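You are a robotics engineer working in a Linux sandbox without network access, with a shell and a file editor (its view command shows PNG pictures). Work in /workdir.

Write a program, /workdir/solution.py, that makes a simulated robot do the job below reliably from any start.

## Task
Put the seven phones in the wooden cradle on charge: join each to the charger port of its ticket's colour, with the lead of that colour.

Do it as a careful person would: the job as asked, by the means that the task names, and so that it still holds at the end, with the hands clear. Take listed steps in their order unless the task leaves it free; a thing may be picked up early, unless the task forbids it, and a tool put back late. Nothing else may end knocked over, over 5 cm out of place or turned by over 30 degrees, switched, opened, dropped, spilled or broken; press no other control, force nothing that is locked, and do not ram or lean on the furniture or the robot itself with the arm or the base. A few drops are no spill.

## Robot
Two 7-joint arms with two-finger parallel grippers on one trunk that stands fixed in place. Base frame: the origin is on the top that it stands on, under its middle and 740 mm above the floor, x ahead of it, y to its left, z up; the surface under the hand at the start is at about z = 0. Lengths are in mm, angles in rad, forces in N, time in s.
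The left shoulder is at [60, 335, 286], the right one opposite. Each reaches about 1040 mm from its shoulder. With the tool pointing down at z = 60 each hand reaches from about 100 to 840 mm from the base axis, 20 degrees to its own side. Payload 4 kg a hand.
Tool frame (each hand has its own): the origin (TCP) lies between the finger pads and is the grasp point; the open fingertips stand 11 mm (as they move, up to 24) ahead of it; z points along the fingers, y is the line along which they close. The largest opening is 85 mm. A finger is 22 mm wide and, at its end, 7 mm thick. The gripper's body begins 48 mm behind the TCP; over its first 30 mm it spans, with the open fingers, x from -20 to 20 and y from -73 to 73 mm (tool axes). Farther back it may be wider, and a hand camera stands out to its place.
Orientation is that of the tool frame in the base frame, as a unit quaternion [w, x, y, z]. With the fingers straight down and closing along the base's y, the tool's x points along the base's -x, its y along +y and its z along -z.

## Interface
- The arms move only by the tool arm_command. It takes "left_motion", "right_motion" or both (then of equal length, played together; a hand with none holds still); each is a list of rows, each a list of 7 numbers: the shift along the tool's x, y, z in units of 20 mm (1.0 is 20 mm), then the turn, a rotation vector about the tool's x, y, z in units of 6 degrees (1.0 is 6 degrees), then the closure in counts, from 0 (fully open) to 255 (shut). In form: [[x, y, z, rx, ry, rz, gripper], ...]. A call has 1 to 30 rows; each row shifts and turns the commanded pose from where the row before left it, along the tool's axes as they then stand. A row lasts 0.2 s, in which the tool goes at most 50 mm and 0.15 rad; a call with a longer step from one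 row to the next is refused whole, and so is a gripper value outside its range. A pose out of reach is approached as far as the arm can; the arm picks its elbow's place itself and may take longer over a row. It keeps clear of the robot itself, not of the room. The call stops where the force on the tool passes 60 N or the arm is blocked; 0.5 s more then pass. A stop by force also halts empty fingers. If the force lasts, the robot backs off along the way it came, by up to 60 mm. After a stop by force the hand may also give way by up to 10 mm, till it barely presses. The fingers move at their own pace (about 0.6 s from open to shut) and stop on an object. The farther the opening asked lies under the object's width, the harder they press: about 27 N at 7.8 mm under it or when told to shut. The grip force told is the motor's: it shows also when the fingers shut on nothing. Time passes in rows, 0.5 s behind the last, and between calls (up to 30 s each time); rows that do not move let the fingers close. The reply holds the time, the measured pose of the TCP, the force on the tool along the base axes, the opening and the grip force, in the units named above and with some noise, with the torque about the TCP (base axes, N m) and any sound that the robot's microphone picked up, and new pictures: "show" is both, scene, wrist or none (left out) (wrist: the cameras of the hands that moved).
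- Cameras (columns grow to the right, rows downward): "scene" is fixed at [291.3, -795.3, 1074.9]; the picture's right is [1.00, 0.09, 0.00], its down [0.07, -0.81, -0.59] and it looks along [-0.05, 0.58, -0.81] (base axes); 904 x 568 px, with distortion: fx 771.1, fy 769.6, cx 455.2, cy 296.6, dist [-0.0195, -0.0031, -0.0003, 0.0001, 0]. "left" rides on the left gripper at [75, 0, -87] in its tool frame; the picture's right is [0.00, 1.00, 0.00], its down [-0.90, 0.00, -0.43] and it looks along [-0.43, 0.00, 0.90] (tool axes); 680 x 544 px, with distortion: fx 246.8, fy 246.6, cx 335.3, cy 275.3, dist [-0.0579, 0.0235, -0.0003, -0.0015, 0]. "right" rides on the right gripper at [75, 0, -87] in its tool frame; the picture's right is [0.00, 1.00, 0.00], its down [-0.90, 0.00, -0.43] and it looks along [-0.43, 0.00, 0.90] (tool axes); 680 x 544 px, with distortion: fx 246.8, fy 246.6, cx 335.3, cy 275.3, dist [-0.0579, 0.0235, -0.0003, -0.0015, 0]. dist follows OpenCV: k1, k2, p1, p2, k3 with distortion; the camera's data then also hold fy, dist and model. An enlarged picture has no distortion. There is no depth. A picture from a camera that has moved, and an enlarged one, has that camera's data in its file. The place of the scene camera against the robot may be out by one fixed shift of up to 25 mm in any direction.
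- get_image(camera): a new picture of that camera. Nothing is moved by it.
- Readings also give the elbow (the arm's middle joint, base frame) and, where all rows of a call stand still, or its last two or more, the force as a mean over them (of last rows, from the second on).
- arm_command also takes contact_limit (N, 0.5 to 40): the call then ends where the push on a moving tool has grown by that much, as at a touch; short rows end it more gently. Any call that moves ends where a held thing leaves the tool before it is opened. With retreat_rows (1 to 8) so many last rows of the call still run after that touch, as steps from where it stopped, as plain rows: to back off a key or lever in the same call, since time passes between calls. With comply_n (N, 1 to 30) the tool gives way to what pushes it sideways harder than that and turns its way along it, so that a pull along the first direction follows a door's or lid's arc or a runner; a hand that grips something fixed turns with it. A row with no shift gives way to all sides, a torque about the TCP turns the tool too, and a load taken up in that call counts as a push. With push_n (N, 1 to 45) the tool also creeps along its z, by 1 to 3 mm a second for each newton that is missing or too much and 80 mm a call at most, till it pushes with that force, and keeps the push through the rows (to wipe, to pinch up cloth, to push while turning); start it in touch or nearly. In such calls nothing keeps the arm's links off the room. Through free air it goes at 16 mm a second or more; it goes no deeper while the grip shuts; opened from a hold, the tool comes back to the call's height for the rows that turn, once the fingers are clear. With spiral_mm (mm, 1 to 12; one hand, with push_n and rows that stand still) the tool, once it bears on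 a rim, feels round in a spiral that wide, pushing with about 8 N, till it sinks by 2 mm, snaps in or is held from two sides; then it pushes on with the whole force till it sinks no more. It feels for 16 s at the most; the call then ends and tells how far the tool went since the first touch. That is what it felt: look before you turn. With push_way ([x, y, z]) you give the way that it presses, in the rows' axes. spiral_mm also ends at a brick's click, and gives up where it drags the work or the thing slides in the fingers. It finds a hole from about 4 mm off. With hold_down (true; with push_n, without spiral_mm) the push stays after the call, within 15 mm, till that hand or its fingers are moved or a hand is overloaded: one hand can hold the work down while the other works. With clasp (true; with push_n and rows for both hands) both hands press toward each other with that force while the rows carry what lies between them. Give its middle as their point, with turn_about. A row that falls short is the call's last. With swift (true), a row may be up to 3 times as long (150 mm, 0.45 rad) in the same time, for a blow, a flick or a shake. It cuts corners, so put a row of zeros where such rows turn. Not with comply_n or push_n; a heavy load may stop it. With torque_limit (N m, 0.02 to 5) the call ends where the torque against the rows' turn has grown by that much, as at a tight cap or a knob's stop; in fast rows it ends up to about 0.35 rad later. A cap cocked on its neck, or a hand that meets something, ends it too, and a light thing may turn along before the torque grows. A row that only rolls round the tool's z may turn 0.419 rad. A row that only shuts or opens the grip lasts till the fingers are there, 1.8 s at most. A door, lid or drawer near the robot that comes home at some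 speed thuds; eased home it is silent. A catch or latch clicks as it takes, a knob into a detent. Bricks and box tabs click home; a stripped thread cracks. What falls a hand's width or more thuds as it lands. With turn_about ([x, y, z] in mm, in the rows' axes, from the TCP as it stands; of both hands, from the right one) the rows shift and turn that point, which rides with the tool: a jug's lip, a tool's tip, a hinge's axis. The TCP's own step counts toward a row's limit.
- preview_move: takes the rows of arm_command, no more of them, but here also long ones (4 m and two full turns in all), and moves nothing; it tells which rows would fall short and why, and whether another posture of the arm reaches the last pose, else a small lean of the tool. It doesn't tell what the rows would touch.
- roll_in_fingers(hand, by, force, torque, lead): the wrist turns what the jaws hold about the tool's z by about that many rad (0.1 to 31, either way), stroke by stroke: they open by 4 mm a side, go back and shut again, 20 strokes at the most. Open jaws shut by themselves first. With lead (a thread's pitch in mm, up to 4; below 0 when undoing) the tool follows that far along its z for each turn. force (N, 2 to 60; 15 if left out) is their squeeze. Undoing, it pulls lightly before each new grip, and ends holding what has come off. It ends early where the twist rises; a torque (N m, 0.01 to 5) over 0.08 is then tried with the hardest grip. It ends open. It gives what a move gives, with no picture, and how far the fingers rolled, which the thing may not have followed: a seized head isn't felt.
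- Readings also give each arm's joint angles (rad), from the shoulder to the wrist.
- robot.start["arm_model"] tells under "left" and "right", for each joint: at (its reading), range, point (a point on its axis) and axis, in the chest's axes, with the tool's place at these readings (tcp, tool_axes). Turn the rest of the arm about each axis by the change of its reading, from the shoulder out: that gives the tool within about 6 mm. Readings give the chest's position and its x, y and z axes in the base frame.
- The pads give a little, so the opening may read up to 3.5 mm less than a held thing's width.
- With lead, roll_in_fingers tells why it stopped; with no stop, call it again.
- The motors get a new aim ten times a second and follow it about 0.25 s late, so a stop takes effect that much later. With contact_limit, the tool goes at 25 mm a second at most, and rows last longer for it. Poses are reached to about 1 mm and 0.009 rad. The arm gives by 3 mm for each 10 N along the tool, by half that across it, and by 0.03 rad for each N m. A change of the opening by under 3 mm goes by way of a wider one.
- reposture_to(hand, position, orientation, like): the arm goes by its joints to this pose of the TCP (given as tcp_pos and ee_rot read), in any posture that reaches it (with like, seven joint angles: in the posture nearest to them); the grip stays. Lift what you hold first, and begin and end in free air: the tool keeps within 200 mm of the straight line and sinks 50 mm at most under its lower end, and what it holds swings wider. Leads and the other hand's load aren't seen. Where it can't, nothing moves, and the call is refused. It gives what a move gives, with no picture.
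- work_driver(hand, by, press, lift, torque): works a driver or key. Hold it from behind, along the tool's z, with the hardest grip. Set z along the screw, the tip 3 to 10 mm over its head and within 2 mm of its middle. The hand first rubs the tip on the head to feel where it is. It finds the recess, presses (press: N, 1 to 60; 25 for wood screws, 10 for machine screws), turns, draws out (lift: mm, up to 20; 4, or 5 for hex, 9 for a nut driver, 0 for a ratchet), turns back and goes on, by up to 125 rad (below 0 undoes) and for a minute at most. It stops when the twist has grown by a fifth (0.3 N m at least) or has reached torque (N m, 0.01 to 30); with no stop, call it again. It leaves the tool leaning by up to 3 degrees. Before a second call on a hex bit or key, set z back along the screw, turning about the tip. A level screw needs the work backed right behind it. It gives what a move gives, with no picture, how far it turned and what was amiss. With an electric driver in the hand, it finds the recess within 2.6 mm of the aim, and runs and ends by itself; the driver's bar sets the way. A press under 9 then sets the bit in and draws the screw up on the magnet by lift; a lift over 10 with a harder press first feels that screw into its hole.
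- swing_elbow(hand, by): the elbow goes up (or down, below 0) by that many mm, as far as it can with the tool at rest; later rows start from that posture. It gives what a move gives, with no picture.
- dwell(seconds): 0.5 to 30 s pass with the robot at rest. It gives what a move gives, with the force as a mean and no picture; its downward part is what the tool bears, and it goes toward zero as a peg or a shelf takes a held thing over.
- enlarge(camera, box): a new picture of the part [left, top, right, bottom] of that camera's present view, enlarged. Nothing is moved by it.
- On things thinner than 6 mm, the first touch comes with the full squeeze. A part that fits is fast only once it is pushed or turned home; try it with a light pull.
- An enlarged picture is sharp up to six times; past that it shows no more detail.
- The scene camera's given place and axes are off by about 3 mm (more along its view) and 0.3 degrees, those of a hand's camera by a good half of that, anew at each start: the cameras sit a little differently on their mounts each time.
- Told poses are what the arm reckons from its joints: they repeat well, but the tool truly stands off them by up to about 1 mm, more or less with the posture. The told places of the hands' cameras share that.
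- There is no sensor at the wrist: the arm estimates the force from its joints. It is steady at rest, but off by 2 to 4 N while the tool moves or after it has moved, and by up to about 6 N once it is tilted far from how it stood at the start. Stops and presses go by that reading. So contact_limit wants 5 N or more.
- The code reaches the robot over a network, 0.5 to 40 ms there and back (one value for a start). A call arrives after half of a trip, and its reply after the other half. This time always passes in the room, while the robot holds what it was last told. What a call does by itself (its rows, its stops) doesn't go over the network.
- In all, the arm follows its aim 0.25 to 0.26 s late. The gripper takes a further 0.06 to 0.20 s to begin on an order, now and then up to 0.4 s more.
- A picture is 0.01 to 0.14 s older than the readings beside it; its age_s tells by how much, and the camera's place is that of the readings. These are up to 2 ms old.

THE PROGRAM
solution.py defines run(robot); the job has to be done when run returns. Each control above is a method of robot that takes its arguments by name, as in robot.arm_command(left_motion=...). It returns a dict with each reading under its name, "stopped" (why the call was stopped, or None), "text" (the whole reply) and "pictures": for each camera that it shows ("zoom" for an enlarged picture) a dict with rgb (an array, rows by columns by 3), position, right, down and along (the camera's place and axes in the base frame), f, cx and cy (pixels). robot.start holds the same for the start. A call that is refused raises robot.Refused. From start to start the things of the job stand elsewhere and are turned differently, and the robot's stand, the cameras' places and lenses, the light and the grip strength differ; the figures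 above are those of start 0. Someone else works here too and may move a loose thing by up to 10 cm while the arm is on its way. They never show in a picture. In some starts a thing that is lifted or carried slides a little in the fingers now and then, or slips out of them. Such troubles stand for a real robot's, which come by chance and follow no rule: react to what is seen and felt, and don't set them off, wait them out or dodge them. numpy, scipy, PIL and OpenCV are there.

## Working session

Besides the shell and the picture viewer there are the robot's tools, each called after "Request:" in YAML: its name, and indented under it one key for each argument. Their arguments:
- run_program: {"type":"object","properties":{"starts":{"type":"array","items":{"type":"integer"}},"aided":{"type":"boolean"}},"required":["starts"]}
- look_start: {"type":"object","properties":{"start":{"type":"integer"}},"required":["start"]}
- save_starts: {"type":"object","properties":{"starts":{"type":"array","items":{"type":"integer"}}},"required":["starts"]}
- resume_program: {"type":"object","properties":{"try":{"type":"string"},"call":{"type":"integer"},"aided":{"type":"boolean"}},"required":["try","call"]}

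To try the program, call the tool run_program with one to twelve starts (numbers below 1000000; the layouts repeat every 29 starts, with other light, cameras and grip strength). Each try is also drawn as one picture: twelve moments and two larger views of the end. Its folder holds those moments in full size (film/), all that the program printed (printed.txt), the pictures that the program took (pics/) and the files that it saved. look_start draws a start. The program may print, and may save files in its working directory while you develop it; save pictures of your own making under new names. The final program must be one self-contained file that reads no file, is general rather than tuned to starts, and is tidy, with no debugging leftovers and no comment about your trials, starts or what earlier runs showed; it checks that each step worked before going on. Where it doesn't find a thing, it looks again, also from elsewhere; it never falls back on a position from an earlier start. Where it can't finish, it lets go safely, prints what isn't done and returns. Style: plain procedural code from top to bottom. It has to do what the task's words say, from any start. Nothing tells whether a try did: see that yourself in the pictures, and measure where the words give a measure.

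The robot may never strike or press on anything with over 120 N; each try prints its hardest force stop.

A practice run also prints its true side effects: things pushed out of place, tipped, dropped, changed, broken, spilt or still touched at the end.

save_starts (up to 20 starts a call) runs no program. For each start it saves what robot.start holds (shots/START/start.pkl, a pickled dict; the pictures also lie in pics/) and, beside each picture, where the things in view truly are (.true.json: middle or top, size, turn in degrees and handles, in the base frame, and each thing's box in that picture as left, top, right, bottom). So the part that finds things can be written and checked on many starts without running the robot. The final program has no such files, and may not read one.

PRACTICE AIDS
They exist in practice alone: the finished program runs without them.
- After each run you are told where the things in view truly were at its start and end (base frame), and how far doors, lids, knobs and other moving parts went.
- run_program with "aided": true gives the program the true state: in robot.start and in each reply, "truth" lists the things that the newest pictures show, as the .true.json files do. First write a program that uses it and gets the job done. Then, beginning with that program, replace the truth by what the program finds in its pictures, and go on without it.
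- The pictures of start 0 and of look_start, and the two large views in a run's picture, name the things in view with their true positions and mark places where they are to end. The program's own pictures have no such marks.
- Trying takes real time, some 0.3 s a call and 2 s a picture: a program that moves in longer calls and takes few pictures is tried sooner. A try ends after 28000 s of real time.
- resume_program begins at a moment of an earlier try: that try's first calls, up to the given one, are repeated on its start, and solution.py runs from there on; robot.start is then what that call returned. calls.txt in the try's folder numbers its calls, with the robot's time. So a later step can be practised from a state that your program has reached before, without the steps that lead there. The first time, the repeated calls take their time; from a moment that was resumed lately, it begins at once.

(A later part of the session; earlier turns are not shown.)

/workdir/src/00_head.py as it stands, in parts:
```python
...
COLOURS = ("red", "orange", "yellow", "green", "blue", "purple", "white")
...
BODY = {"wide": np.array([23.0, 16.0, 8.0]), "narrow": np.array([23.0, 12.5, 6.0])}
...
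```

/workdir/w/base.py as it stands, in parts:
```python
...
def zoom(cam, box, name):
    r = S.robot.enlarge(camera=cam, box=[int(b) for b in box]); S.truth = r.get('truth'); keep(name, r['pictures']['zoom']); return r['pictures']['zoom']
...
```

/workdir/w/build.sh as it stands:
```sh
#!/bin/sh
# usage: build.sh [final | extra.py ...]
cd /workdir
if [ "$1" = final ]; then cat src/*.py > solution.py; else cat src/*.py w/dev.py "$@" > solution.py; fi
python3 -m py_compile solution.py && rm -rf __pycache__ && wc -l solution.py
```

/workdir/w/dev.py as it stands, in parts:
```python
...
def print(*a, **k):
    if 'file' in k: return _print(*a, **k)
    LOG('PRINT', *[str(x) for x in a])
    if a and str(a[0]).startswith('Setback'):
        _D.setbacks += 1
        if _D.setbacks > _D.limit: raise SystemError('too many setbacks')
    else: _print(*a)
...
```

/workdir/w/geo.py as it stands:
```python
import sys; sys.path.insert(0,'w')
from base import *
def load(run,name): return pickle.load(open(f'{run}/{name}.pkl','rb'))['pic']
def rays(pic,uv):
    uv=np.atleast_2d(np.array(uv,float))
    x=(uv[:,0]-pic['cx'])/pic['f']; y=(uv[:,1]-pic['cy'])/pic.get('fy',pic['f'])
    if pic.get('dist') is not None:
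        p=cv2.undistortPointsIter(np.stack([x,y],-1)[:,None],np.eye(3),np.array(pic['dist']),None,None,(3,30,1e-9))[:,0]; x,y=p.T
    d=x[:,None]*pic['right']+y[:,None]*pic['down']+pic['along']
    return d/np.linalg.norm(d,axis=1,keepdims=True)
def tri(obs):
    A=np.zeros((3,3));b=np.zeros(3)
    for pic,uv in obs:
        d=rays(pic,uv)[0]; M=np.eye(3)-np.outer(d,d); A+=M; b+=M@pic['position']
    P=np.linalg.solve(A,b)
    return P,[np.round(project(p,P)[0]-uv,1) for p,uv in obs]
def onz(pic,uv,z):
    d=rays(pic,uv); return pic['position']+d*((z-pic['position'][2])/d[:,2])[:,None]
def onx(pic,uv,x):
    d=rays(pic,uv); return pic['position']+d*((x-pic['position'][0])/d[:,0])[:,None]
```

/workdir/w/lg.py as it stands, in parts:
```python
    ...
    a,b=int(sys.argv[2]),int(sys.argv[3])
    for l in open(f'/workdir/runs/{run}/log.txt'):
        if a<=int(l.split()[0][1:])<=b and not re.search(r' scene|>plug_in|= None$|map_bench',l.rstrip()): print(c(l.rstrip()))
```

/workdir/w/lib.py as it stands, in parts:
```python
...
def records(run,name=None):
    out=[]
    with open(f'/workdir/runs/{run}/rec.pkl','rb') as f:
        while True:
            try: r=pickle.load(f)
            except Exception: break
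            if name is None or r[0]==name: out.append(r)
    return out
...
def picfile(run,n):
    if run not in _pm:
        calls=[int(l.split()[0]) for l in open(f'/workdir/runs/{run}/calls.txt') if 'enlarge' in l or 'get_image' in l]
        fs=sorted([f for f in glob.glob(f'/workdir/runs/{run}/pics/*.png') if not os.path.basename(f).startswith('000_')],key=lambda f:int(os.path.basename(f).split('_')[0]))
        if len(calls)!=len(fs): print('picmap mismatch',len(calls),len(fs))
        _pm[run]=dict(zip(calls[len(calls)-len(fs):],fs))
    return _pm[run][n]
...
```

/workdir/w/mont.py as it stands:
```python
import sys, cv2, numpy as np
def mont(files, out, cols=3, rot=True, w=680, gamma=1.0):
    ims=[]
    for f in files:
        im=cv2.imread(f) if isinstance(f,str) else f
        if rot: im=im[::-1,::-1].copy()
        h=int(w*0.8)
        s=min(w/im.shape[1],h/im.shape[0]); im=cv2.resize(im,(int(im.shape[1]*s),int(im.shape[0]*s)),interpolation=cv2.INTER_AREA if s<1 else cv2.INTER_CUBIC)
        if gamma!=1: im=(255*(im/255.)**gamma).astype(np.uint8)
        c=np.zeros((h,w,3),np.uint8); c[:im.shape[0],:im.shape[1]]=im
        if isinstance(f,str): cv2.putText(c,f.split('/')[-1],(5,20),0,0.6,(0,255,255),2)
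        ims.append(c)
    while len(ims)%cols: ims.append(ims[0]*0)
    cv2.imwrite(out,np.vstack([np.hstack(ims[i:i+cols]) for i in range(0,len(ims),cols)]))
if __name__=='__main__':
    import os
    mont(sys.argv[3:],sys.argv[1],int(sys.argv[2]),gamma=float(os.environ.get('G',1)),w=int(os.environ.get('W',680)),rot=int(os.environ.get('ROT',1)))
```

```bash
cd /workdir && cat w/lib.py && for s in 101 102 103 104 105 106 107 108; do echo "== $s"; grep -E "seat_gap" runs/022_start$s/log.txt | awk '{printf "%s/%s %s%s  ", $4,$5,$7,$8} END {print ""}'; done; python3 - <<'E'
import sys; sys.path.insert(0,'/workdir/w')
import glob,cv2,numpy as np
L=[]
for s in (101,103,104,105,106,107,108):
    f=sorted(glob.glob(f'/workdir/runs/022_start{s}/pics/*zoom.png'),key=lambda p:int(p.split('/')[-1].split('_')[0]))[-1]
    im=cv2.imread(f); print(f,im.shape); L.append(cv2.resize(im,(450,425)))
L.append(np.zeros_like(L[0]))
cv2.imwrite('/workdir/w/m.png',np.vstack([np.hstack(L[:4]),np.hstack(L[4:])]))
E
```

```text
import glob,sys,pickle,json,os
sys.path.insert(0,'/workdir/w')
for _f in sorted(glob.glob('/workdir/src/*.py')): exec(compile(open(_f).read(),_f,'exec'))
from mont import mont
import geo
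np.set_printoptions(precision=2,suppress=True,linewidth=170)
def loadall(run,name): return pickle.load(open(f'{run}/{name}.pkl','rb'))
PAL=np.array([[0,0,0],[0,0,255],[0,140,255],[0,255,255],[0,220,0],[255,60,0],[220,0,160],[255,255,255],[60,70,50]],np.uint8)
def labimg(p): return PAL[p['labels']]
_cal={}
def calpic(run,name,h):
    if (run,h) not in _cal:
        d=loadall(run,'fin_'+h); pic=d['pic']; st=d['state']; add_colours(pic,np.ones(3))
        err,share=fit_fingers(pic,np.array(st[h+'_tcp_pos']),geo.quat_R(st[h+'_ee_rot']),st[h+'_grip_width'])
        b=bench_colour(pic['rgb']); _cal[run,h]=err,BENCH_RGB/BENCH_RGB[1]*b[1]/b
    err,bal=_cal[run,h]
    d=loadall(run,name); p=d['pic']; p['position']=p['position']-geo.quat_R(d['state'][h+'_ee_rot'])@err; add_colours(p,bal)
    return p
def truth_plugs(start):
    out={}
    for f in glob.glob(f'/workdir/shots/{start%29}/pics/*.true.json'):
        for t in json.load(open(f))['things']:
            if t['name'].endswith('plug'):
                c,k,_=t['name'].split(); out[c,k]=t
    return out
def draw_plug(im,pic,p,col=(255,0,255)):
    pts,n=body_outline(BODY[p.kind])(pic,p.centre,p.axes)
    for u,v in project(pic,p.centre+pts@p.axes.T): cv2.circle(im,(int(round(u*4)),int(round(v*4))),3,col,-1,cv2.LINE_AA,2)
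def bgr(p): return p['rgb'][...,::-1].copy()
def records(run,name=None):
    out=[]
    with open(f'/workdir/runs/{run}/rec.pkl','rb') as f:
        while True:
            try: r=pickle.load(f)
            except Exception: break
            if name is None or r[0]==name: out.append(r)
    return out
_pm={}
def picfile(run,n):
    if run not in _pm:
        calls=[int(l.split()[0]) for l in open(f'/workdir/runs/{run}/calls.txt') if 'enlarge' in l or 'get_image' in l]
        fs=sorted([f for f in glob.glob(f'/workdir/runs/{run}/pics/*.png') if not os.path.basename(f).startswith('000_')],key=lambda f:int(os.path.basename(f).split('_')[0]))
        if len(calls)!=len(fs): print('picmap mismatch',len(calls),len(fs))
        _pm[run]=dict(zip(calls[len(calls)-len(fs):],fs))
    return _pm[run][n]
def full(run,p):
    p=dict(p); p['rgb']=cv2.imread(picfile(run,p['n']))[...,::-1].copy()
    add_colours(p,p['balance']); return p
def dots(im,px,col=(255,0,255),r=1):
    for u,v in np.reshape(px,(-1,2)): cv2.circle(im,(int(round(u*4)),int(round(v*4))),4*r,col,-1,cv2.LINE_AA,2)
    return im
def tag(im,t):
    im=im[::-1,::-1].copy(); cv2.putText(im,str(t),(5,30),0,0.9,(0,255,255),2); return im[::-1,::-1].copy()
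if os.path.exists('/workdir/w/m.png'): os.remove('/workdir/w/m.png')
def rawpic(run,n,bal=None):
    f=picfile(run,n); j=json.load(open(f[:-4]+'.json')); p={k:(np.array(v) if isinstance(v,list) else v) for k,v in j.items()}
    p['rgb']=cv2.imread(f)[...,::-1].copy(); b=bench_colour(p['rgb'])
    add_colours(p,BENCH_RGB/BENCH_RGB[1]*b[1]/b if bal is None else bal); return p
== 101
blue/narrow 0.90)  yellow/narrow 0.93)  yellow/wide 0.57)  blue/wide 0.78)  red/narrow 0.88)  white/wide 0.69)  red/wide 0.91)  white/narrow 0.96)  purple/wide 0.64)  green/narrow 0.98)  orange/wide 0.73)  green/wide 0.65)  purple/narrow 0.90)  orange/narrow 0.93)  
== 102

== 103
blue/narrow 0.93)  yellow/narrow 0.87)  yellow/wide 0.68)  blue/wide 0.75)  red/narrow 0.87)  white/wide 0.70)  white/narrow 0.86)  red/wide 0.78)  purple/wide 0.67)  green/narrow 0.85)  orange/wide 0.64)  green/wide 0.87)  purple/narrow 0.95)  orange/narrow 0.88)  
== 104
blue/narrow 0.89)  yellow/narrow 0.90)  yellow/wide 0.66)  blue/wide 0.68)  red/narrow 0.95)  white/wide 0.67)  white/narrow 0.89)  red/wide 0.74)  purple/wide 0.79)  green/narrow 0.85)  orange/wide 0.77)  green/wide 0.60)  purple/narrow 0.92)  orange/narrow 0.92)  
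== 105
blue/narrow 0.90)  yellow/narrow 0.86)  yellow/wide 0.64)  blue/wide 0.60)  red/narrow 0.92)  white/wide 0.61)  red/wide 0.59)  white/narrow 0.90)  purple/wide 0.76)  green/narrow 0.93)  orange/wide 0.67)  green/wide 0.82)  purple/narrow 0.89)  orange/narrow 0.92)  
== 106
blue/narrow 0.95)  yellow/narrow 0.96)  yellow/wide 0.85)  blue/wide 0.64)  red/narrow 0.88)  white/wide 0.69)  white/narrow 0.98)  red/wide 0.67)  purple/wide 0.62)  green/narrow 0.92)  orange/wide 0.54)  green/wide 0.51)  purple/narrow 0.88)  orange/narrow 0.96)  
== 107
blue/narrow 0.93)  yellow/narrow 0.86)  yellow/wide 0.65)  blue/wide 0.84)  red/narrow 0.79)  white/wide 0.69)  white/narrow 0.86)  red/wide 0.56)  purple/wide 0.59)  green/narrow 0.88)  orange/wide 0.67)  green/wide 0.68)  purple/narrow 0.92)  orange/narrow 0.97)  
== 108
blue/narrow 0.83)  yellow/narrow 0.89)  yellow/wide 0.59)  blue/wide 0.66)  red/narrow 0.82)  white/wide 0.67)  red/wide 0.66)  white/narrow 0.97)  purple/wide 0.68)  green/narrow 0.96)  orange/wide 0.71)  green/wide 0.67)  purple/narrow 0.93)  orange/narrow 0.92)  
/workdir/runs/022_start101/pics/609_zoom.png (571, 904, 3)
/workdir/runs/022_start103/pics/611_zoom.png (571, 904, 3)
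/workdir/runs/022_start104/pics/639_zoom.png (571, 904, 3)
/workdir/runs/022_start105/pics/607_zoom.png (571, 904, 3)
/workdir/runs/022_start106/pics/621_zoom.png (571, 904, 3)
/workdir/runs/022_start107/pics/647_zoom.png (571, 904, 3)
/workdir/runs/022_start108/pics/744_zoom.png (571, 904, 3)
```

View /workdir/w/m.png

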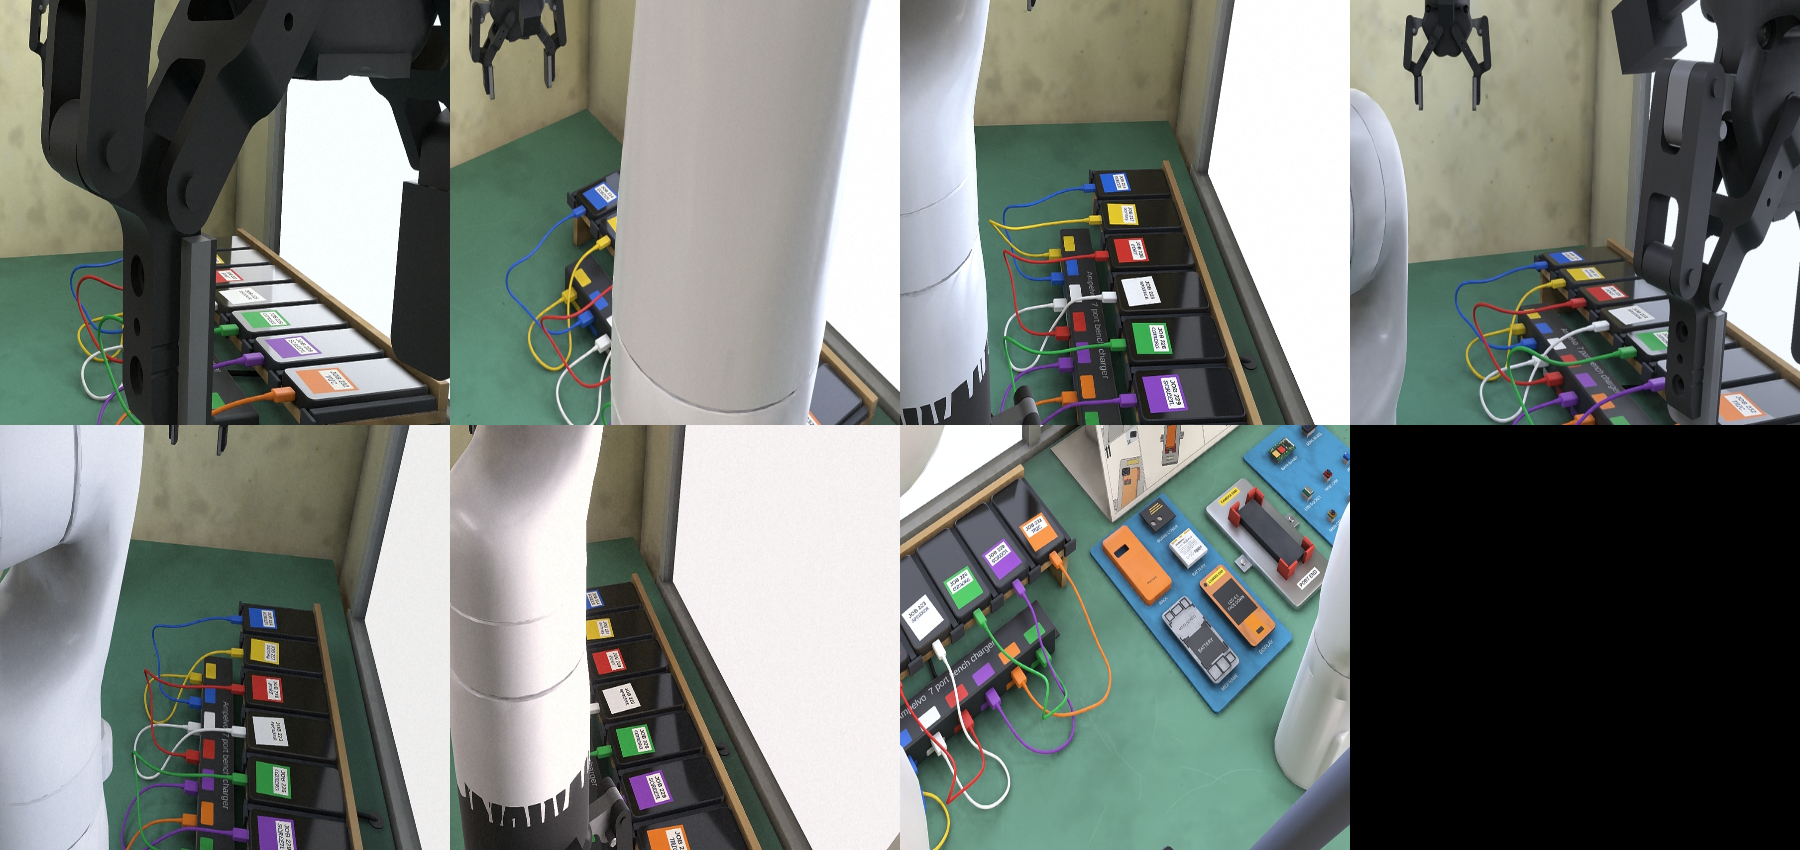

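```bash
cd /workdir && cat > w/end.py <<'E'
from lib import *
# usage: end.py RUN [starts]  : the last seat picture of each plug, one row of 14 per start (two lines)
runs=sorted(os.path.basename(r) for r in glob.glob(f'/workdir/runs/{sys.argv[1]}_start*') if len(sys.argv)<3 or r.split('start')[1] in sys.argv[2:])
rows=[]
for run in runs:
    last={}
    for name,n0,n1,a,r in records(run,'seat_gap'): last[a[2],a[3]]=(n1,r)
    if len(last)<14: print(run,'only',len(last)); continue
    print(run,'gaps',' '.join('%.1f'%last[c,k][1][0] for k in BODY for c in COLOURS),'min share %.2f'%min(v[1][1] for v in last.values()))
    row=[]
    for k in BODY:
        for c in COLOURS:
            im=cv2.imread(picfile(run,last[c,k][0]))[::-1,::-1]; h,w=im.shape[:2]
            im=cv2.resize(im[:,w//4:3*w//4],(126,200),interpolation=cv2.INTER_AREA); im=(255*(im/255.)**0.7).astype(np.uint8)
            row.append(im)
    row=np.hstack(row); cv2.putText(row,run[9:],(2,16),0,0.6,(0,255,255),2); rows.append(row)
cv2.imwrite('/workdir/w/m.png',np.vstack(rows))
E
cd w && python3 end.py 022
```

```text
022_start101 gaps -0.0 0.7 -1.0 0.1 0.5 0.5 -0.3 -0.7 -0.4 -1.0 -0.1 -1.5 -1.0 -0.2 min share 0.57
022_start102 only 0
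022_start103 gaps -0.7 -0.6 -0.8 -0.5 -0.8 -0.8 -0.7 -1.4 -1.0 -1.1 -1.5 -1.3 -1.1 -0.9 min share 0.64
022_start104 gaps 1.6 0.5 0.1 -0.4 -0.5 1.1 0.4 -0.9 -0.9 -0.9 -0.8 -0.6 -1.0 -0.5 min share 0.60
022_start105 gaps 0.0 -0.2 -0.5 1.3 -0.1 -0.1 0.1 -0.4 -0.5 -0.4 -0.9 -0.9 -0.7 -0.1 min share 0.59
022_start106 gaps -0.4 -0.4 1.1 -0.8 -0.5 -0.4 -0.6 -1.2 -0.9 -0.8 -0.8 -0.9 -0.9 -0.6 min share 0.51
022_start107 gaps -0.5 -0.9 -1.5 -1.0 -0.8 -0.9 -0.2 -1.7 -0.8 -1.5 -1.2 -1.0 0.2 -0.5 min share 0.56
022_start108 gaps -1.0 -0.9 -1.1 -0.3 -0.9 -0.7 -0.7 -1.6 -0.9 -1.3 -1.5 -2.3 -0.8 -1.0 min share 0.59
```

View /workdir/w/m.png

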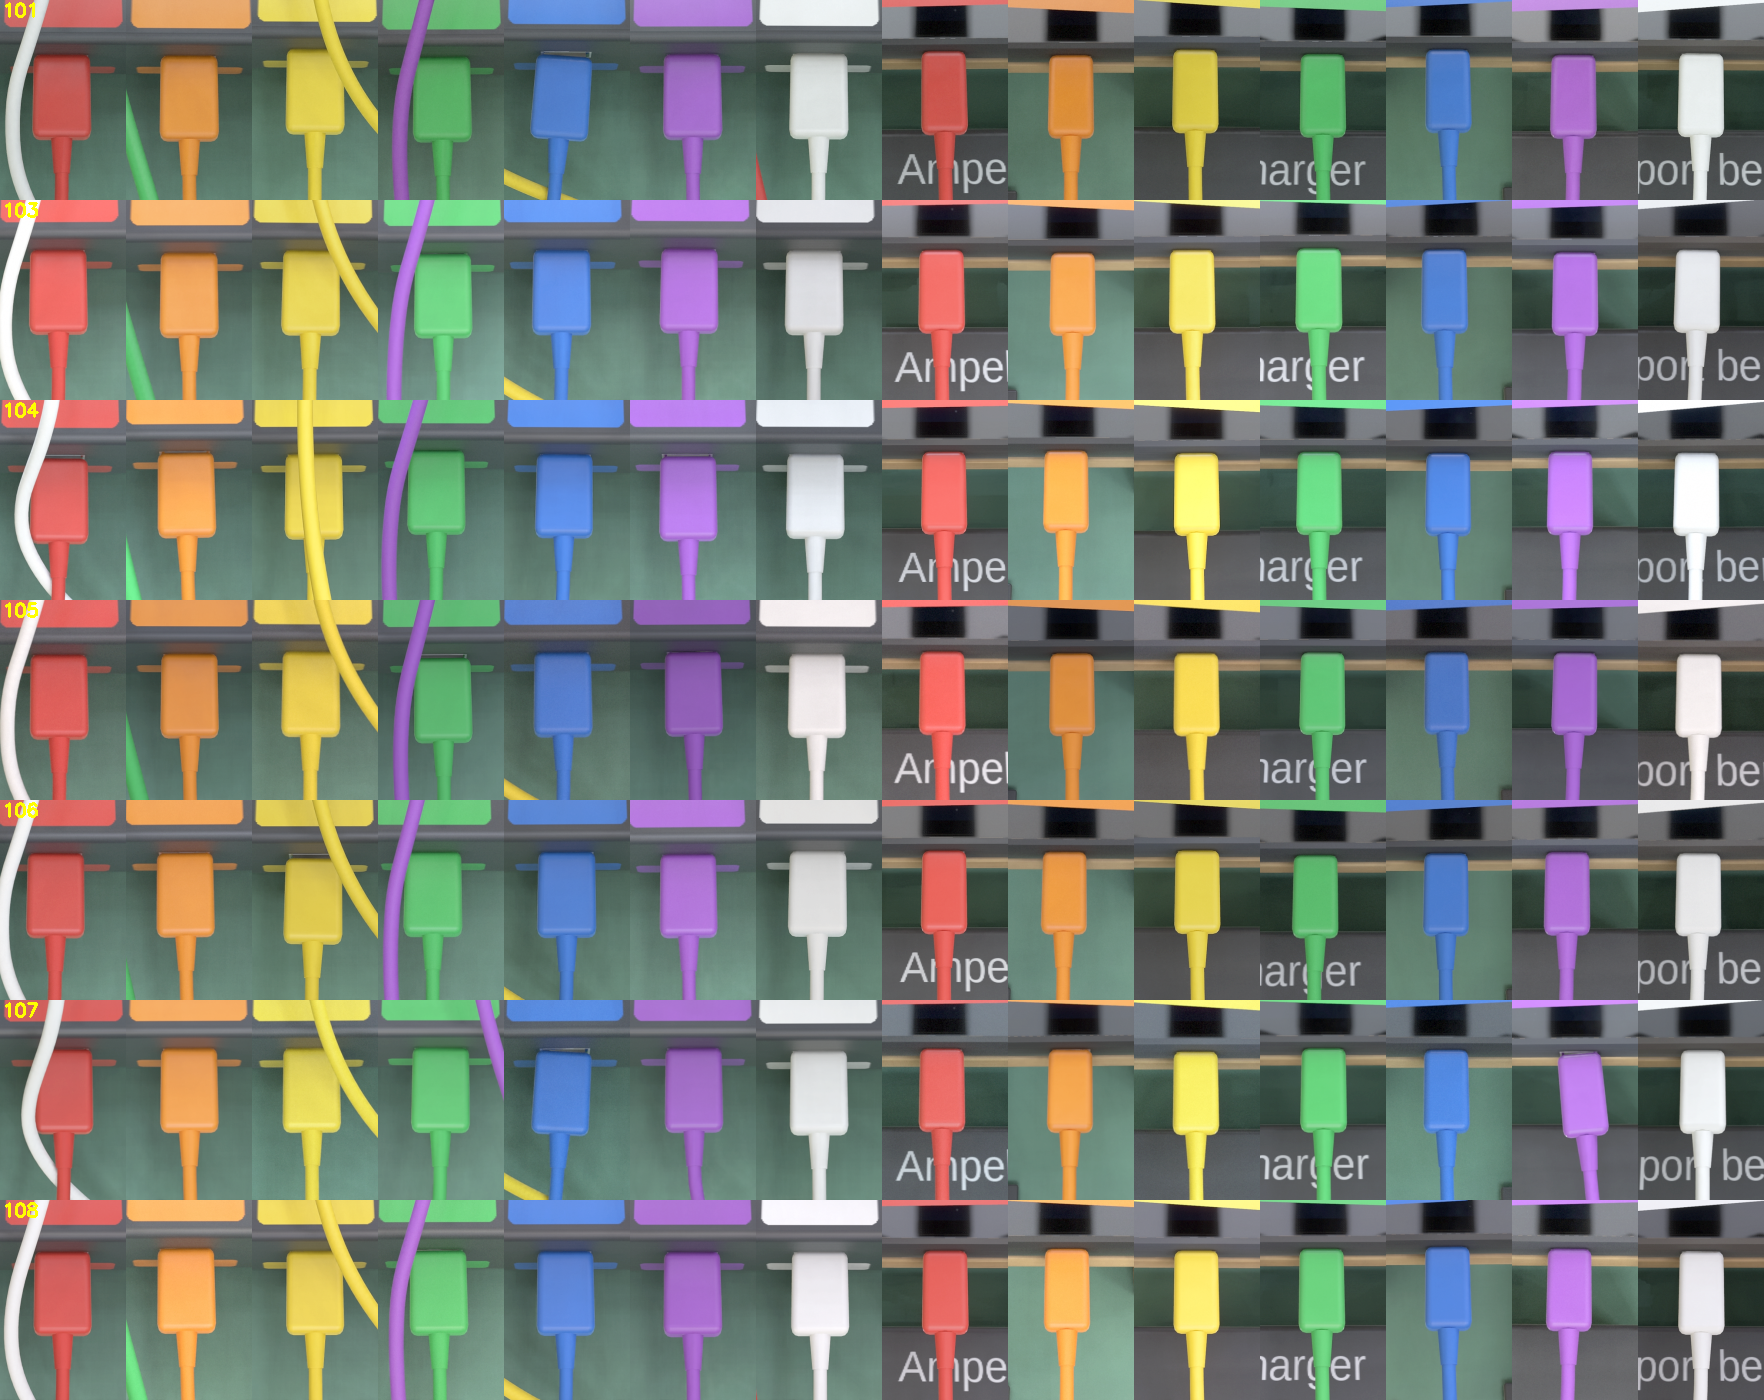

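```bash
cd /workdir && awk -F'[# ]' '$2>=330 && $2<=637' runs/022_start102/log.txt | cut -c1-260 | grep -v "^#[0-9]* t[0-9]* *move" | head -130
```

```text
#336 t560      plugs_in_views  = (<red narrow [ 346.41 -144.31    3.03] ypr[-39.3  -0.7   0. ] score=0.89>)
#336 t560      plan_grip  = <position=[ 344.09 -142.41   24.7 ] ypr[39.3 -0.   0. ] opening=19.50 held=<red narrow width=12.50 ready=True [-3.  -0.  21.7] ypr[ 0. -0.  0.]> room=2.50 score=5.20>
#339 t567      picked w 12.50
#340 t568      >plug_in right
#342 t573        way_past_cables  = [0. 0. 0.]
#344 t574        look_at_held <red narrow width=12.50 ready=True [-3.3   0.15 22.1 ] ypr[ 0. -0.  0.] score=0.28> pic344
#344 t574        measure_port  = ([470.4   56.21  72.5 ], A(3, 3), 0.73)
#350 t581      plug_in  = True
#350 t581    finish_lead  = None
#350 t581  work_on  = None
#350 t581  >work_on purple
#357 t592    map_bench
#357 t592    lead_in_the_way  = None
#357 t592    >start_lead  purple
#357 t592      guesses_on  = (<purple wide [422.82 459.08   3.  ] ypr[90. -0.  0.] score=1.00>, <purple narrow [485.82 446.08   3.  ] ypr[78. -0.  0.] score=0.99>)
#363 t600      plugs_in_views  = (<purple narrow [485.81 447.21   2.55] ypr[79.6 -1.8  0.1] score=0.74>, <purple wide [422.29 459.74   2.86] ypr[89.1 -3.7 -1.1] score=0.58>)
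#363 t600      plan_grip  = <position=[422.25 456.74  24.7 ] ypr[-89.1  -0.    0. ] opening=23.00 held=<purple wide width=16.00 ready=True [-3.   0.  20.7] ypr[ 0. -0.  0.]> room=2.50 score=7.20>
#366 t605      picked w 16.10
#376 t632      plug_lies_near  = False
#376 t632      free_strip  = 235.43
#376 t632      >lay_out left 235.43
#376 t632        >lay_aside left 235.43
#388 t666        lay_aside  = None
#388 t666      lay_out  = None
#388 t666    start_lead  = None
#388 t666  work_on  = None
#388 t666  >work_on purple
#394 t674    map_bench
#394 t674    lead_in_the_way  = None
#394 t674    >start_lead  purple
#394 t674      guesses_on  = (<purple wide [603.82 460.08   3.  ] ypr[90. -0.  0.] score=1.00>, <purple narrow [660.82 448.08   3.  ] ypr[84. -0.  0.] score=1.00>)
#400 t682      plugs_in_views  = (<purple narrow [661.12 450.33   2.24] ypr[82.9 -1.8 -3. ] score=0.74>, <purple wide [603.57 460.21   2.73] ypr[89.2  0.   2.2] score=0.63>)
#400 t682      plan_grip  = <position=[603.   424.77  24.2 ] ypr[-88.8  -0.    0. ] opening=10.60 held=<purple wide width=3.60 ready=False [-35.44   0.    20.2 ] ypr[ 0. -0.  0.]> room=2.50 score=9.84>
#403 t688      picked w 3.10
#404 t689      free_strip  = 151.43
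#404 t689      >lay_out left 151.43
#404 t689        >lay_aside left 151.43
#415 t717        lay_aside  = None
#415 t717      lay_out  = None
#415 t717    start_lead  = None
#415 t717  work_on  = None
#415 t717  >work_on purple
#421 t725    map_bench
#421 t725    lead_in_the_way  = None
#421 t725    >start_lead  purple
#421 t725      guesses_on  = (<purple wide [488.82 462.08   3.  ] ypr[78. -0.  0.] score=1.00>, <purple narrow [582.82 438.08   3.  ] ypr[54. -0.  0.] score=1.00>)
#427 t732      plugs_in_views  = (<purple wide [488.45 462.79   3.32] ypr[75.4 -6.2 -2.5] score=0.62>)
#427 t732      plan_grip  = <position=[487.69 459.89  24.7 ] ypr[-75.4  -0.    0. ] opening=23.00 held=<purple wide width=16.00 ready=True [-3.  -0.  20.7] ypr[ 0. -0.  0.]> room=2.50 score=7.20>
#430 t738      picked w 16.10
#440 t765      plug_lies_near  = False
#440 t765      free_strip  = 235.43
#440 t765      >lay_out left 235.43
#440 t765        >lay_aside left 235.43
#452 t798        lay_aside  = None
#452 t798      lay_out  = None
#452 t798    start_lead  = None
#452 t798  work_on  = None
#452 t798  >work_on purple
#458 t806    map_bench
#458 t806    lead_in_the_way  = None
#458 t806    >start_lead  purple
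#458 t806      guesses_on  = (<purple wide [603.82 460.08   3.  ] ypr[90. -0.  0.] score=1.00>, <purple narrow [660.82 452.08   3.  ] ypr[84. -0.  0.] score=1.00>)
#464 t815      plugs_in_views  = (<purple narrow [660.59 453.15   2.25] ypr[86.5  0.2 -4.9] score=0.61>, <purple wide [603.72 460.61   3.14] ypr[89.2  3.1  2.7] score=0.47>)
#464 t815      plan_grip  = <position=[603.04 428.94  24.2 ] ypr[-89.4  -0.    0. ] opening=10.60 held=<purple wide width=3.60 ready=False [-31.67  -0.    20.2 ] ypr[ 0. -0.  0.]> room=2.50 score=9.88>
#467 t821      picked w 3.10
#468 t822      free_strip  = 150.43
#468 t822      >lay_out left 150.43
#468 t822        >lay_aside left 150.43
#479 t850        lay_aside  = None
#479 t850      lay_out  = None
#479 t850    start_lead  = None
#479 t850  work_on  = None
#479 t850  >work_on purple
#485 t858    map_bench
#485 t858    lead_in_the_way  = None
#485 t858    >start_lead  purple
#485 t858      guesses_on  = (<purple wide [508.82 459.08   3.  ] ypr[84. -0.  0.] score=1.00>, <purple narrow [585.82 437.08   3.  ] ypr[72. -0.  0.] score=0.99>)
#491 t866      plugs_in_views  = (<purple wide [508.77 459.91   2.84] ypr[82.8 -5.3 -1.8] score=0.58>)
#491 t866      plan_grip  = <position=[508.39 456.93  24.7 ] ypr[-82.8  -0.    0. ] opening=23.00 held=<purple wide width=16.00 ready=True [-3.   0.  20.7] ypr[ 0. -0.  0.]> room=2.50 score=7.20>
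#494 t872      picked w 16.10
#503 t899      >plug_in left
#505 t901        way_past_cables  = [0. 0. 0.]
#507 t903        look_at_held <purple wide width=16.00 ready=True [-3.16 -0.07 20.6 ] ypr[ 0. -0.  0.] score=0.56> pic507
#507 t903        measure_port  = ([398.01 -69.72  26.  ], A(3, 3), 0.96)
#513 t911      plug_in  = True
#513 t911    start_lead  = None
#513 t911  work_on  = None
#513 t911  >work_on purple
#513 t911    >finish_lead purple narrow
#520 t919      plugs_in_views  = ()
#520 t919      plan_grip  = None
#520 t919  PRINT Setback: no plug of the purple lead was found that can be gripped
#520 t919  >work_on purple
#520 t919    >finish_lead purple narrow
#527 t929      map_bench
#527 t929      guesses_on  = (<purple narrow [370.82 -53.92   3.  ] ypr[36. -0.  0.] score=0.90>, <purple wide [393.82 -62.92   3.  ] ypr[ 6. -0.  0.] score=0.73>)
#534 t939      plugs_in_views  = (<purple narrow [371.34 -54.21   3.12] ypr[38.3  1.3  0.6] score=0.67>)
#534 t939      plan_grip  = <position=[362.56 -59.23  24.7 ] ypr[-38.3  -0.    0. ] opening=19.50 held=<purple narrow width=12.50 ready=True [-10.   -0.   21.7] ypr[ 0. -0.  0.]> room=-7.04 score=-5.19>
#538 t945  PRINT Setback: the grip on the purple lead missed
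#539 t947  >work_on purple
#539 t947    >finish_lead purple narrow
#546 t958      map_bench
#546 t958      guesses_on  = (<purple narrow [370.82 -54.92   3.  ] ypr[36. -0.  0.] score=0.81>, <purple wide [390.82 -63.92   3.  ] ypr[ 0. -0.  0.] score=0.78>)
#553 t968      plugs_in_views  = (<purple narrow [372.38 -54.41   2.4 ] ypr[37.7  0.7 -0.1] score=0.62>)
#553 t968      plan_grip  = <position=[364.47 -60.52  24.7 ] ypr[-37.7  -0.    0. ] opening=19.50 held=<purple narrow width=12.50 ready=True [-10.    0.   21.7] ypr[ 0. -0.  0.]> room=2.50 score=2.91>
#557 t974  PRINT Setback: the grip on the purple lead missed
#558 t975  >work_on purple
#558 t975    >finish_lead purple narrow
#565 t987      map_bench
#565 t987      guesses_on  = (<purple narrow [371.82 -54.92   3.  ] ypr[36. -0.  0.] score=0.82>, <purple wide [387.82 -63.92   3.  ] ypr[ 0. -0.  0.] score=0.77>, <purple narrow [354.82 -65.92   3.  ] ypr[-144.   -0.    0.] score=0.51>)
#572 t998      plugs_in_views  = (<purple narrow [373.06 -54.5    3.02] ypr[37.3 -0.3 -2.1] score=0.60>)
#572 t998      plan_grip  = <position=[364.19 -59.36  24.7 ] ypr[-37.3  -0.    0. ] opening=19.50 held=<purple narrow width=12.50 ready=True [-10.   -0.   21.7] ypr[ 0. -0.  0.]> room=2.50 score=0.88>
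#576 t1004  PRINT Setback: the grip on the purple lead missed
#577 t1006  >work_on purple
#584 t1018    map_bench
#584 t1018    free_strip  = 235.43
#584 t1018    >unplug purple wide
#586 t1026      way_past_cables  = [0. 0. 0.]
#589 t1032      picked w 16.10
#591 t1034    unplug  = right
#591 t1034    >lay_out right 235.43
#602 t1063    lay_out  = None
#602 t1063  work_on  = None
#602 t1063  >work_on purple
#609 t1074    map_bench
#609 t1074    lead_in_the_way  = None
#609 t1074    >start_lead  purple
#609 t1074      guesses_on  = (<purple wide [ 342.82 -118.92    3.  ] ypr[-6. -0.  0.] score=1.00>, <purple narrow [ 336.82 -183.92    3.  ] ypr[-12.  -0.   0.] score=1.00>)
#616 t1084      plugs_in_views  = (<purple narrow [ 338.44 -183.51    3.43] ypr[-12.1  -1.   -2.4] score=0.72>, <purple wide [ 344.93 -119.08    3.7 ] ypr[-5.5 -0.8 -0.5] score=0.61>)
#616 t1084      plan_grip  = <position=[ 341.95 -118.79   24.7 ] ypr[ 5.5 -0.   0. ] opening=23.00 held=<purple wide width=16.00 ready=True [-3.  -0.  20.7] ypr[ 0. -0.  0.]> room=2.50 score=7.19>
```

```bash
cd /workdir && cat > w/push.py <<'E'
from lib import *
import re
# the pushes of a run: offsets of the push end and of the release from the port, with forces
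for run in sorted(os.path.basename(r) for r in glob.glob(f'/workdir/runs/{sys.argv[1]}_start*') if len(sys.argv)<3 or r.split('start')[1] in sys.argv[2:]):
    R=records(run); gaps={(a[2],a[3]):r[0] for name,n0,n1,a,r in R if name=='seat_gap'}
    L=open(f'/workdir/runs/{run}/log.txt').read().split('\n')
    for name,n0,n1,a,r in R:
        if name=='plug_in':
            h=a[1].held
            ls=[l for l in L if l.startswith('#') and n0<int(l.split()[0][1:])<=n1 and ' move ' in l]
            print(run[9:],h.colour,h.kind,'gap %.1f'%gaps.get((h.colour,h.kind),99),' || '.join(re.sub(r'\s+',' ',l.split(' move ')[1])[4:130] for l in ls))
E
cd w && python3 push.py 022 104 107 | cut -c1-330
```

```text
104 yellow wide gap 0.1  [387.5 79.9 46.2] F [-10.1 -0.4 3.3] w 16.10 heard: snap
104 yellow narrow gap -0.9  [456.3 82. 93.8] F [-10.4 0.2 1.9] w 12.20 heard: snap
104 blue wide gap -0.5  [387.2 30.4 46.5] F [-8.4 -1. 0.3] w 16.10 heard: snap
104 blue narrow gap -0.6  [458.3 158.2 94.1] F [-11.5 -0.8 3. ] w 12.20 heard: snap
104 white wide gap 0.4 t [386.2 -19.9 46.2] F [-8.8 1.4 0. ] w 16.10 heard: snap
104 white narrow gap -0.5 t [457.3 -69.9 94.6] F [-10.6 2.3 3.1] w 12.20 heard: snap
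104 red wide gap 1.6  [386. -70. 46.4] F [-9.3 0.3 2.3] w 16.10 heard: snap
104 red narrow gap -0.9 t [456.2 6.4 94.3] F [-9.2 -0.8 3.7] w 12.20 heard: snap
104 purple wide gap 1.1  [ 386.1 -120.2 46.8] F [-7.7 -0.1 2.7] w 16.10 heard: snap
104 purple narrow gap -1.0 t [ 456.4 -222. 95.3] F [-10.5 -0.2 0.5] w 12.20 heard: snap
104 orange wide gap 0.5  [ 386.1 -170.3 47.5] F [-9.3 2. 3.2] w 16.10 heard: snap
104 orange narrow gap -0.9 t [ 456.7 -297.8 94.2] F [-12.2 1.2 3.5] w 12.20 heard: snap
104 green wide gap -0.4  [ 382. -220.1 46.9] F [-12.6 2.6 2.1] w 16.10  ||  [ 386.1 -219.7 46.8] F [-1. -1.6 0.4] w 16.10 the left tool went since the first touch: [4.0, 0.3, -0.1] | heard: snap | stop
104 green narrow gap -0.8 t [ 457. -145.9 94.4] F [-11.4 1.8 4.5] w 12.20 heard: snap
107 yellow wide gap -1.5  [338. 79.8 46.9] F [-12.1 -0.3 2.6] w 15.90 heard: snap
107 yellow narrow gap -1.5  [407.9 82.2 94.5] F [-11. 0.3 2.4] w 12.40 heard: snap
107 blue wide gap -0.8  [335.4 29.9 45.3] F [ 1.3 -1.9 -4.3] w 15.90 stopped in row 9 (left hand): limit ||  [337.9 29.6 46.2] F [ 0.1 0.7 -0.6] w 15.90 the left tool went since the first touch: [2.4, -0.7, 0.9] | heard: snap | stoppe
107 blue narrow gap -1.0  [407.1 158.2 94.4] F [-13.5 -1.3 3.1] w 12.40 heard: snap
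107 white wide gap -0.2 t [336.6 -20.1 46. ] F [-10.5 0. 1. ] w 15.90 heard: snap
107 white narrow gap -0.5 t [405.3 -70.3 93.7] F [-11.8 0.7 3.3] w 12.40 heard: snap
107 red wide gap -0.5  [330.9 -70.3 46.2] F [-12.7 1.9 3.7] w 15.90 heard: snap
107 red narrow gap -1.7 t [406.2 6.4 94. ] F [-11.8 -1.4 1.8] w 12.40 heard: snap
107 purple wide gap -0.9  [ 336.7 -120.4 46.9] F [-9.7 0.2 1.2] w 15.90 heard: snap
107 purple narrow gap 0.2 t [ 407. -221.6 95. ] F [-11.9 -0.1 3.2] w 12.40 heard: snap
107 orange wide gap -0.9 t [ 338.5 -170.3 46.9] F [-11.4 2.8 2. ] w 15.90 heard: snap
107 orange narrow gap -0.8 t [ 411.1 -297.9 96.1] F [-10.6 0.2 0.8] w 12.40 heard: snap
107 green wide gap -1.0  [ 337.7 -220.6 47.1] F [-11. 3.8 2.6] w 15.90 heard: snap
107 green narrow gap -1.2 t [ 408.9 -145.5 95.9] F [-11.3 1.1 2.1] w 12.40 heard: snap
```

```bash
cd /workdir/w && python3 v.py 4 022s102:376,440,520,534,553,572,616 022s108:226
```

```text
(no output)
```

View /workdir/w/m.png

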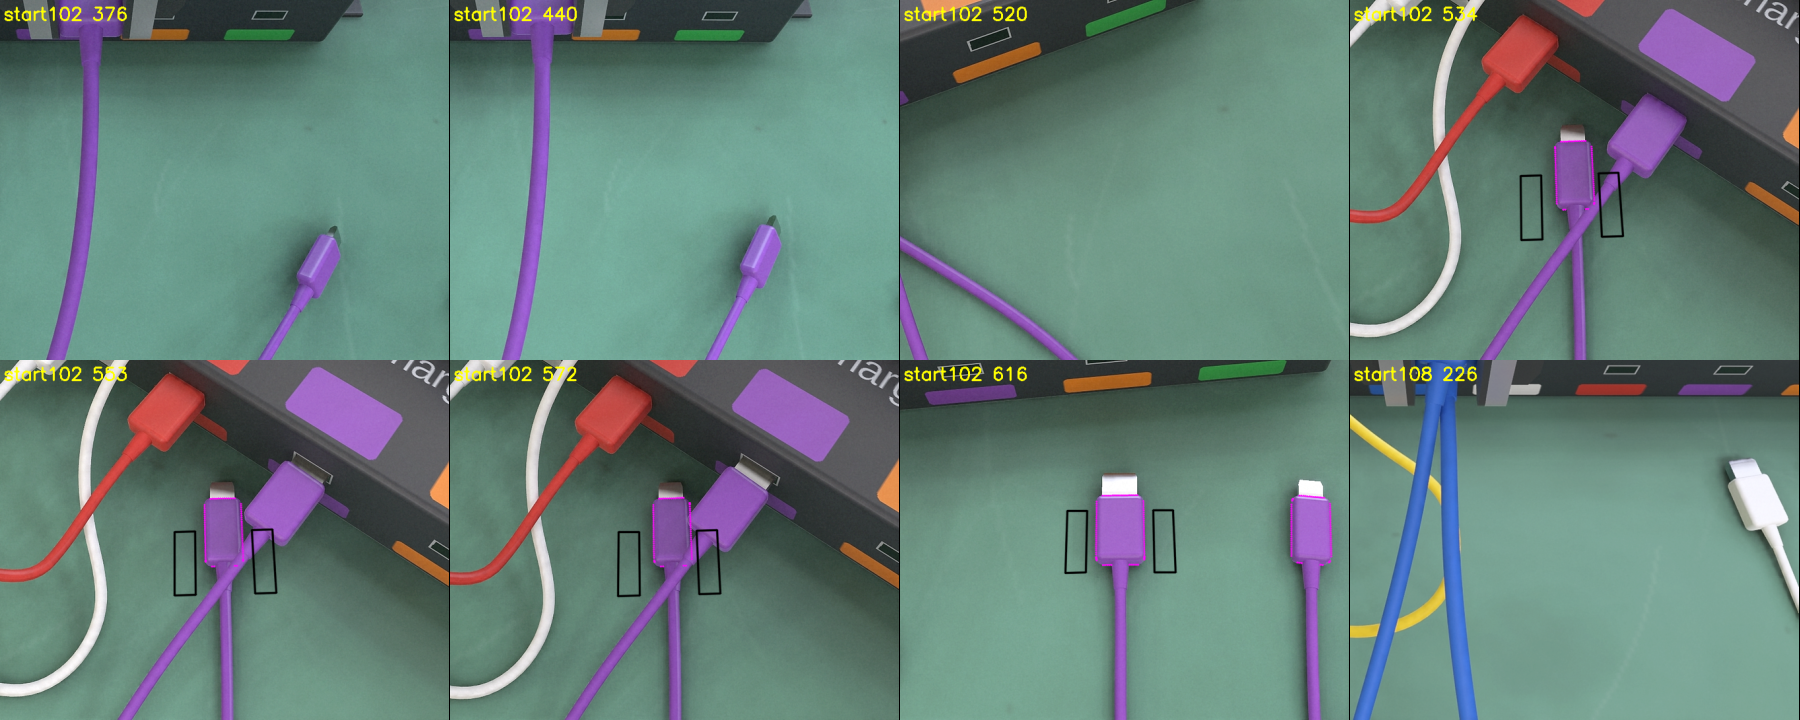

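```bash
cd /workdir && cat w/resume.py; cat w/e21.py | head -60; grep -n "snap" runs/022_start104/log.txt | head -3; grep -B3 -A3 "first touch" runs/022_start101/log.txt | cut -c1-400; python3 w/push.py 022 101 105 106| awk '$5>0.4' | cut -c1-250
```

```text
# usage: resume.py RUN CALL body.py  -> builds solution.py that restores the job as it was at CALL and runs body(job)
from lib import *
import base64,subprocess
run,n,body=sys.argv[1],int(sys.argv[2]),sys.argv[3]
jobs=[r for r in records(run) if r[3] and hasattr(r[3][0],'hands') and r[1]<=n]
r=max(jobs,key=lambda r:r[1]); print('job from',r[0],r[1])
open('/workdir/w/_res.py','w').write('''
import base64 as _b64
def _run(robot):
    job = _pickle.loads(_b64.b64decode(%r))
    pics = {h.name: robot.r.get_image(camera=h.name)["pictures"][h.name] for h in job.hands}
    _D.n = %d + 2; _D.wall = job.charger.centre[1] + 500
    for h in job.hands:
        h.robot, h.lens = robot, pics[h.name]
        take_readings(h, robot.r.dwell(seconds=0.5)); _D.n += 1
    body(job)
'''%(base64.b64encode(pickle.dumps(r[3][0])).decode(),n)+open(body).read())
subprocess.run(['/workdir/w/build.sh','w/_res.py'])
def _run(robot):
    job = SimpleNamespace(hands=[new_hand(robot, name) for name in ("left", "right")], charger=None, seated=set(), missed=[], setbacks=(Setback, robot.Refused),
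        leads={colour: SimpleNamespace(steps=0, tries=0, lowered=0, put_aside=0, twisted=False) for colour in COLOURS})
    survey(job)
    while 'wide' in loose_ends(job, 'yellow'): attempt(job, work_on, 'yellow')
    attempt(job, work_on, 'yellow')
    for kind in ('narrow', 'wide'):
        port = job.ports['yellow', kind]; ahead = port.axes[:, 0]
        LOG('SEATED?', kind, looks_seated(job, 'yellow', kind))
        hand = unplug(job, 'yellow', kind); held = hand.held
        position, axes = pose_before_port(held, port.centre, port.axes, 8)
        for dy, dz, pitch, gap in ((0, 3, 0, 6), (3, 0, 0, 6), (-2.5, -2.5, 0, 6), (0, 0, 0.15, 6), (0, 0, -0.15, 6), (0, 0, 0, 14)):
            move(hand, (position, axes), step=10, rest=2)
            mouth, _, share = measure_port(look_at_held(hand), port, kind)
            move(hand, pose_before_port(held, mouth + dz * Z + dy * Y, port.axes @ attitude(pitch=pitch), gap), step=10, rest=1)
            t = _D.clock; ok = push_home(hand, port)
            LOG('TRIAL', kind, (dy, dz, pitch, gap), ok, 'dt', _D.clock - t, hand.position - mouth, hand.force)
            shift(hand, -26 * ahead, step=5)
        LOG('REPLUG', plug_in(job, hand))
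        LOG('SEATED?', kind, looks_seated(job, 'yellow', kind))
46:#104 t184        move left [387.5  79.9  46.2] F [-10.1  -0.4   3.3] w 16.10 heard: snap
60:#124 t209        move left [456.3  82.   93.8] F [-10.4   0.2   1.9] w 12.20 heard: snap
91:#186 t321        move left [387.2  30.4  46.5] F [-8.4 -1.   0.3] w 16.10 heard: snap
#188 t350        look_at_held <blue wide width=16.00 ready=True [-0.09 -0.37 21.2 ] ypr[ 0. -0.  0.] score=0.47> pic188
#188 t350        measure_port  = ([399.69 229.47  26.  ], A(3, 3), 0.78)
#190 t353        move left [382.7 229.6  47.4] F [ 0.8 -0.9 -1.5] w 15.90 stopped in row 9 (left hand): limit
#191 t362        move left [387.3 230.1  49.4] F [ 2.5 -2.  -2.9] w 15.90 the left tool went since the first touch: [4.7, 0.5, 2.2] | heard: snap | stopped in row 2 (left hand): it sank and bears again, or is held from two sides
#192 t362        move left [386.5 230.2  49.4] F [ 8.1 -0.4 -5.1] w 15.90 
#195 t366      plug_in  = True
#195 t366    start_lead  = None
101 blue wide gap 0.5  [382.7 229.6 47.4] F [ 0.8 -0.9 -1.5] w 15.90 stopped in row 9 (left hand): limit ||  [387.3 230.1 49.4] F [ 2.5 -2. -2.9] w 15.90 the left tool went since the first touch: [4.7, 0.5, 2.2] | heard: snap | stoppe ||  [386.5 230.
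101 purple wide gap 0.5  [386.1 79.7 46.9] F [-11.2 0.1 1.7] w 15.90 heard: snap
101 orange wide gap 0.7 t [387.6 29.9 47.5] F [-8.7 -4. 1.9] w 15.90 heard: snap
105 green wide gap 1.3  [ 384.1 -120.5 46.9] F [-10.6 2.3 4.1] w 16.00 heard: snap
106 yellow wide gap 1.1  [341. 130. 48.5] F [-12.7 -2.8 3.8] w 16.10  ||  [340.9 129.9 48.3] F [-0.5 -0.4 0.8] w 16.10 the left tool went since the first touch: [-0.1, -0.1, -0.1] | stopped in row 2  ||  [341.1 130.3 49.6] F [-11.4 -3.6 -2. ] w 16.10
```

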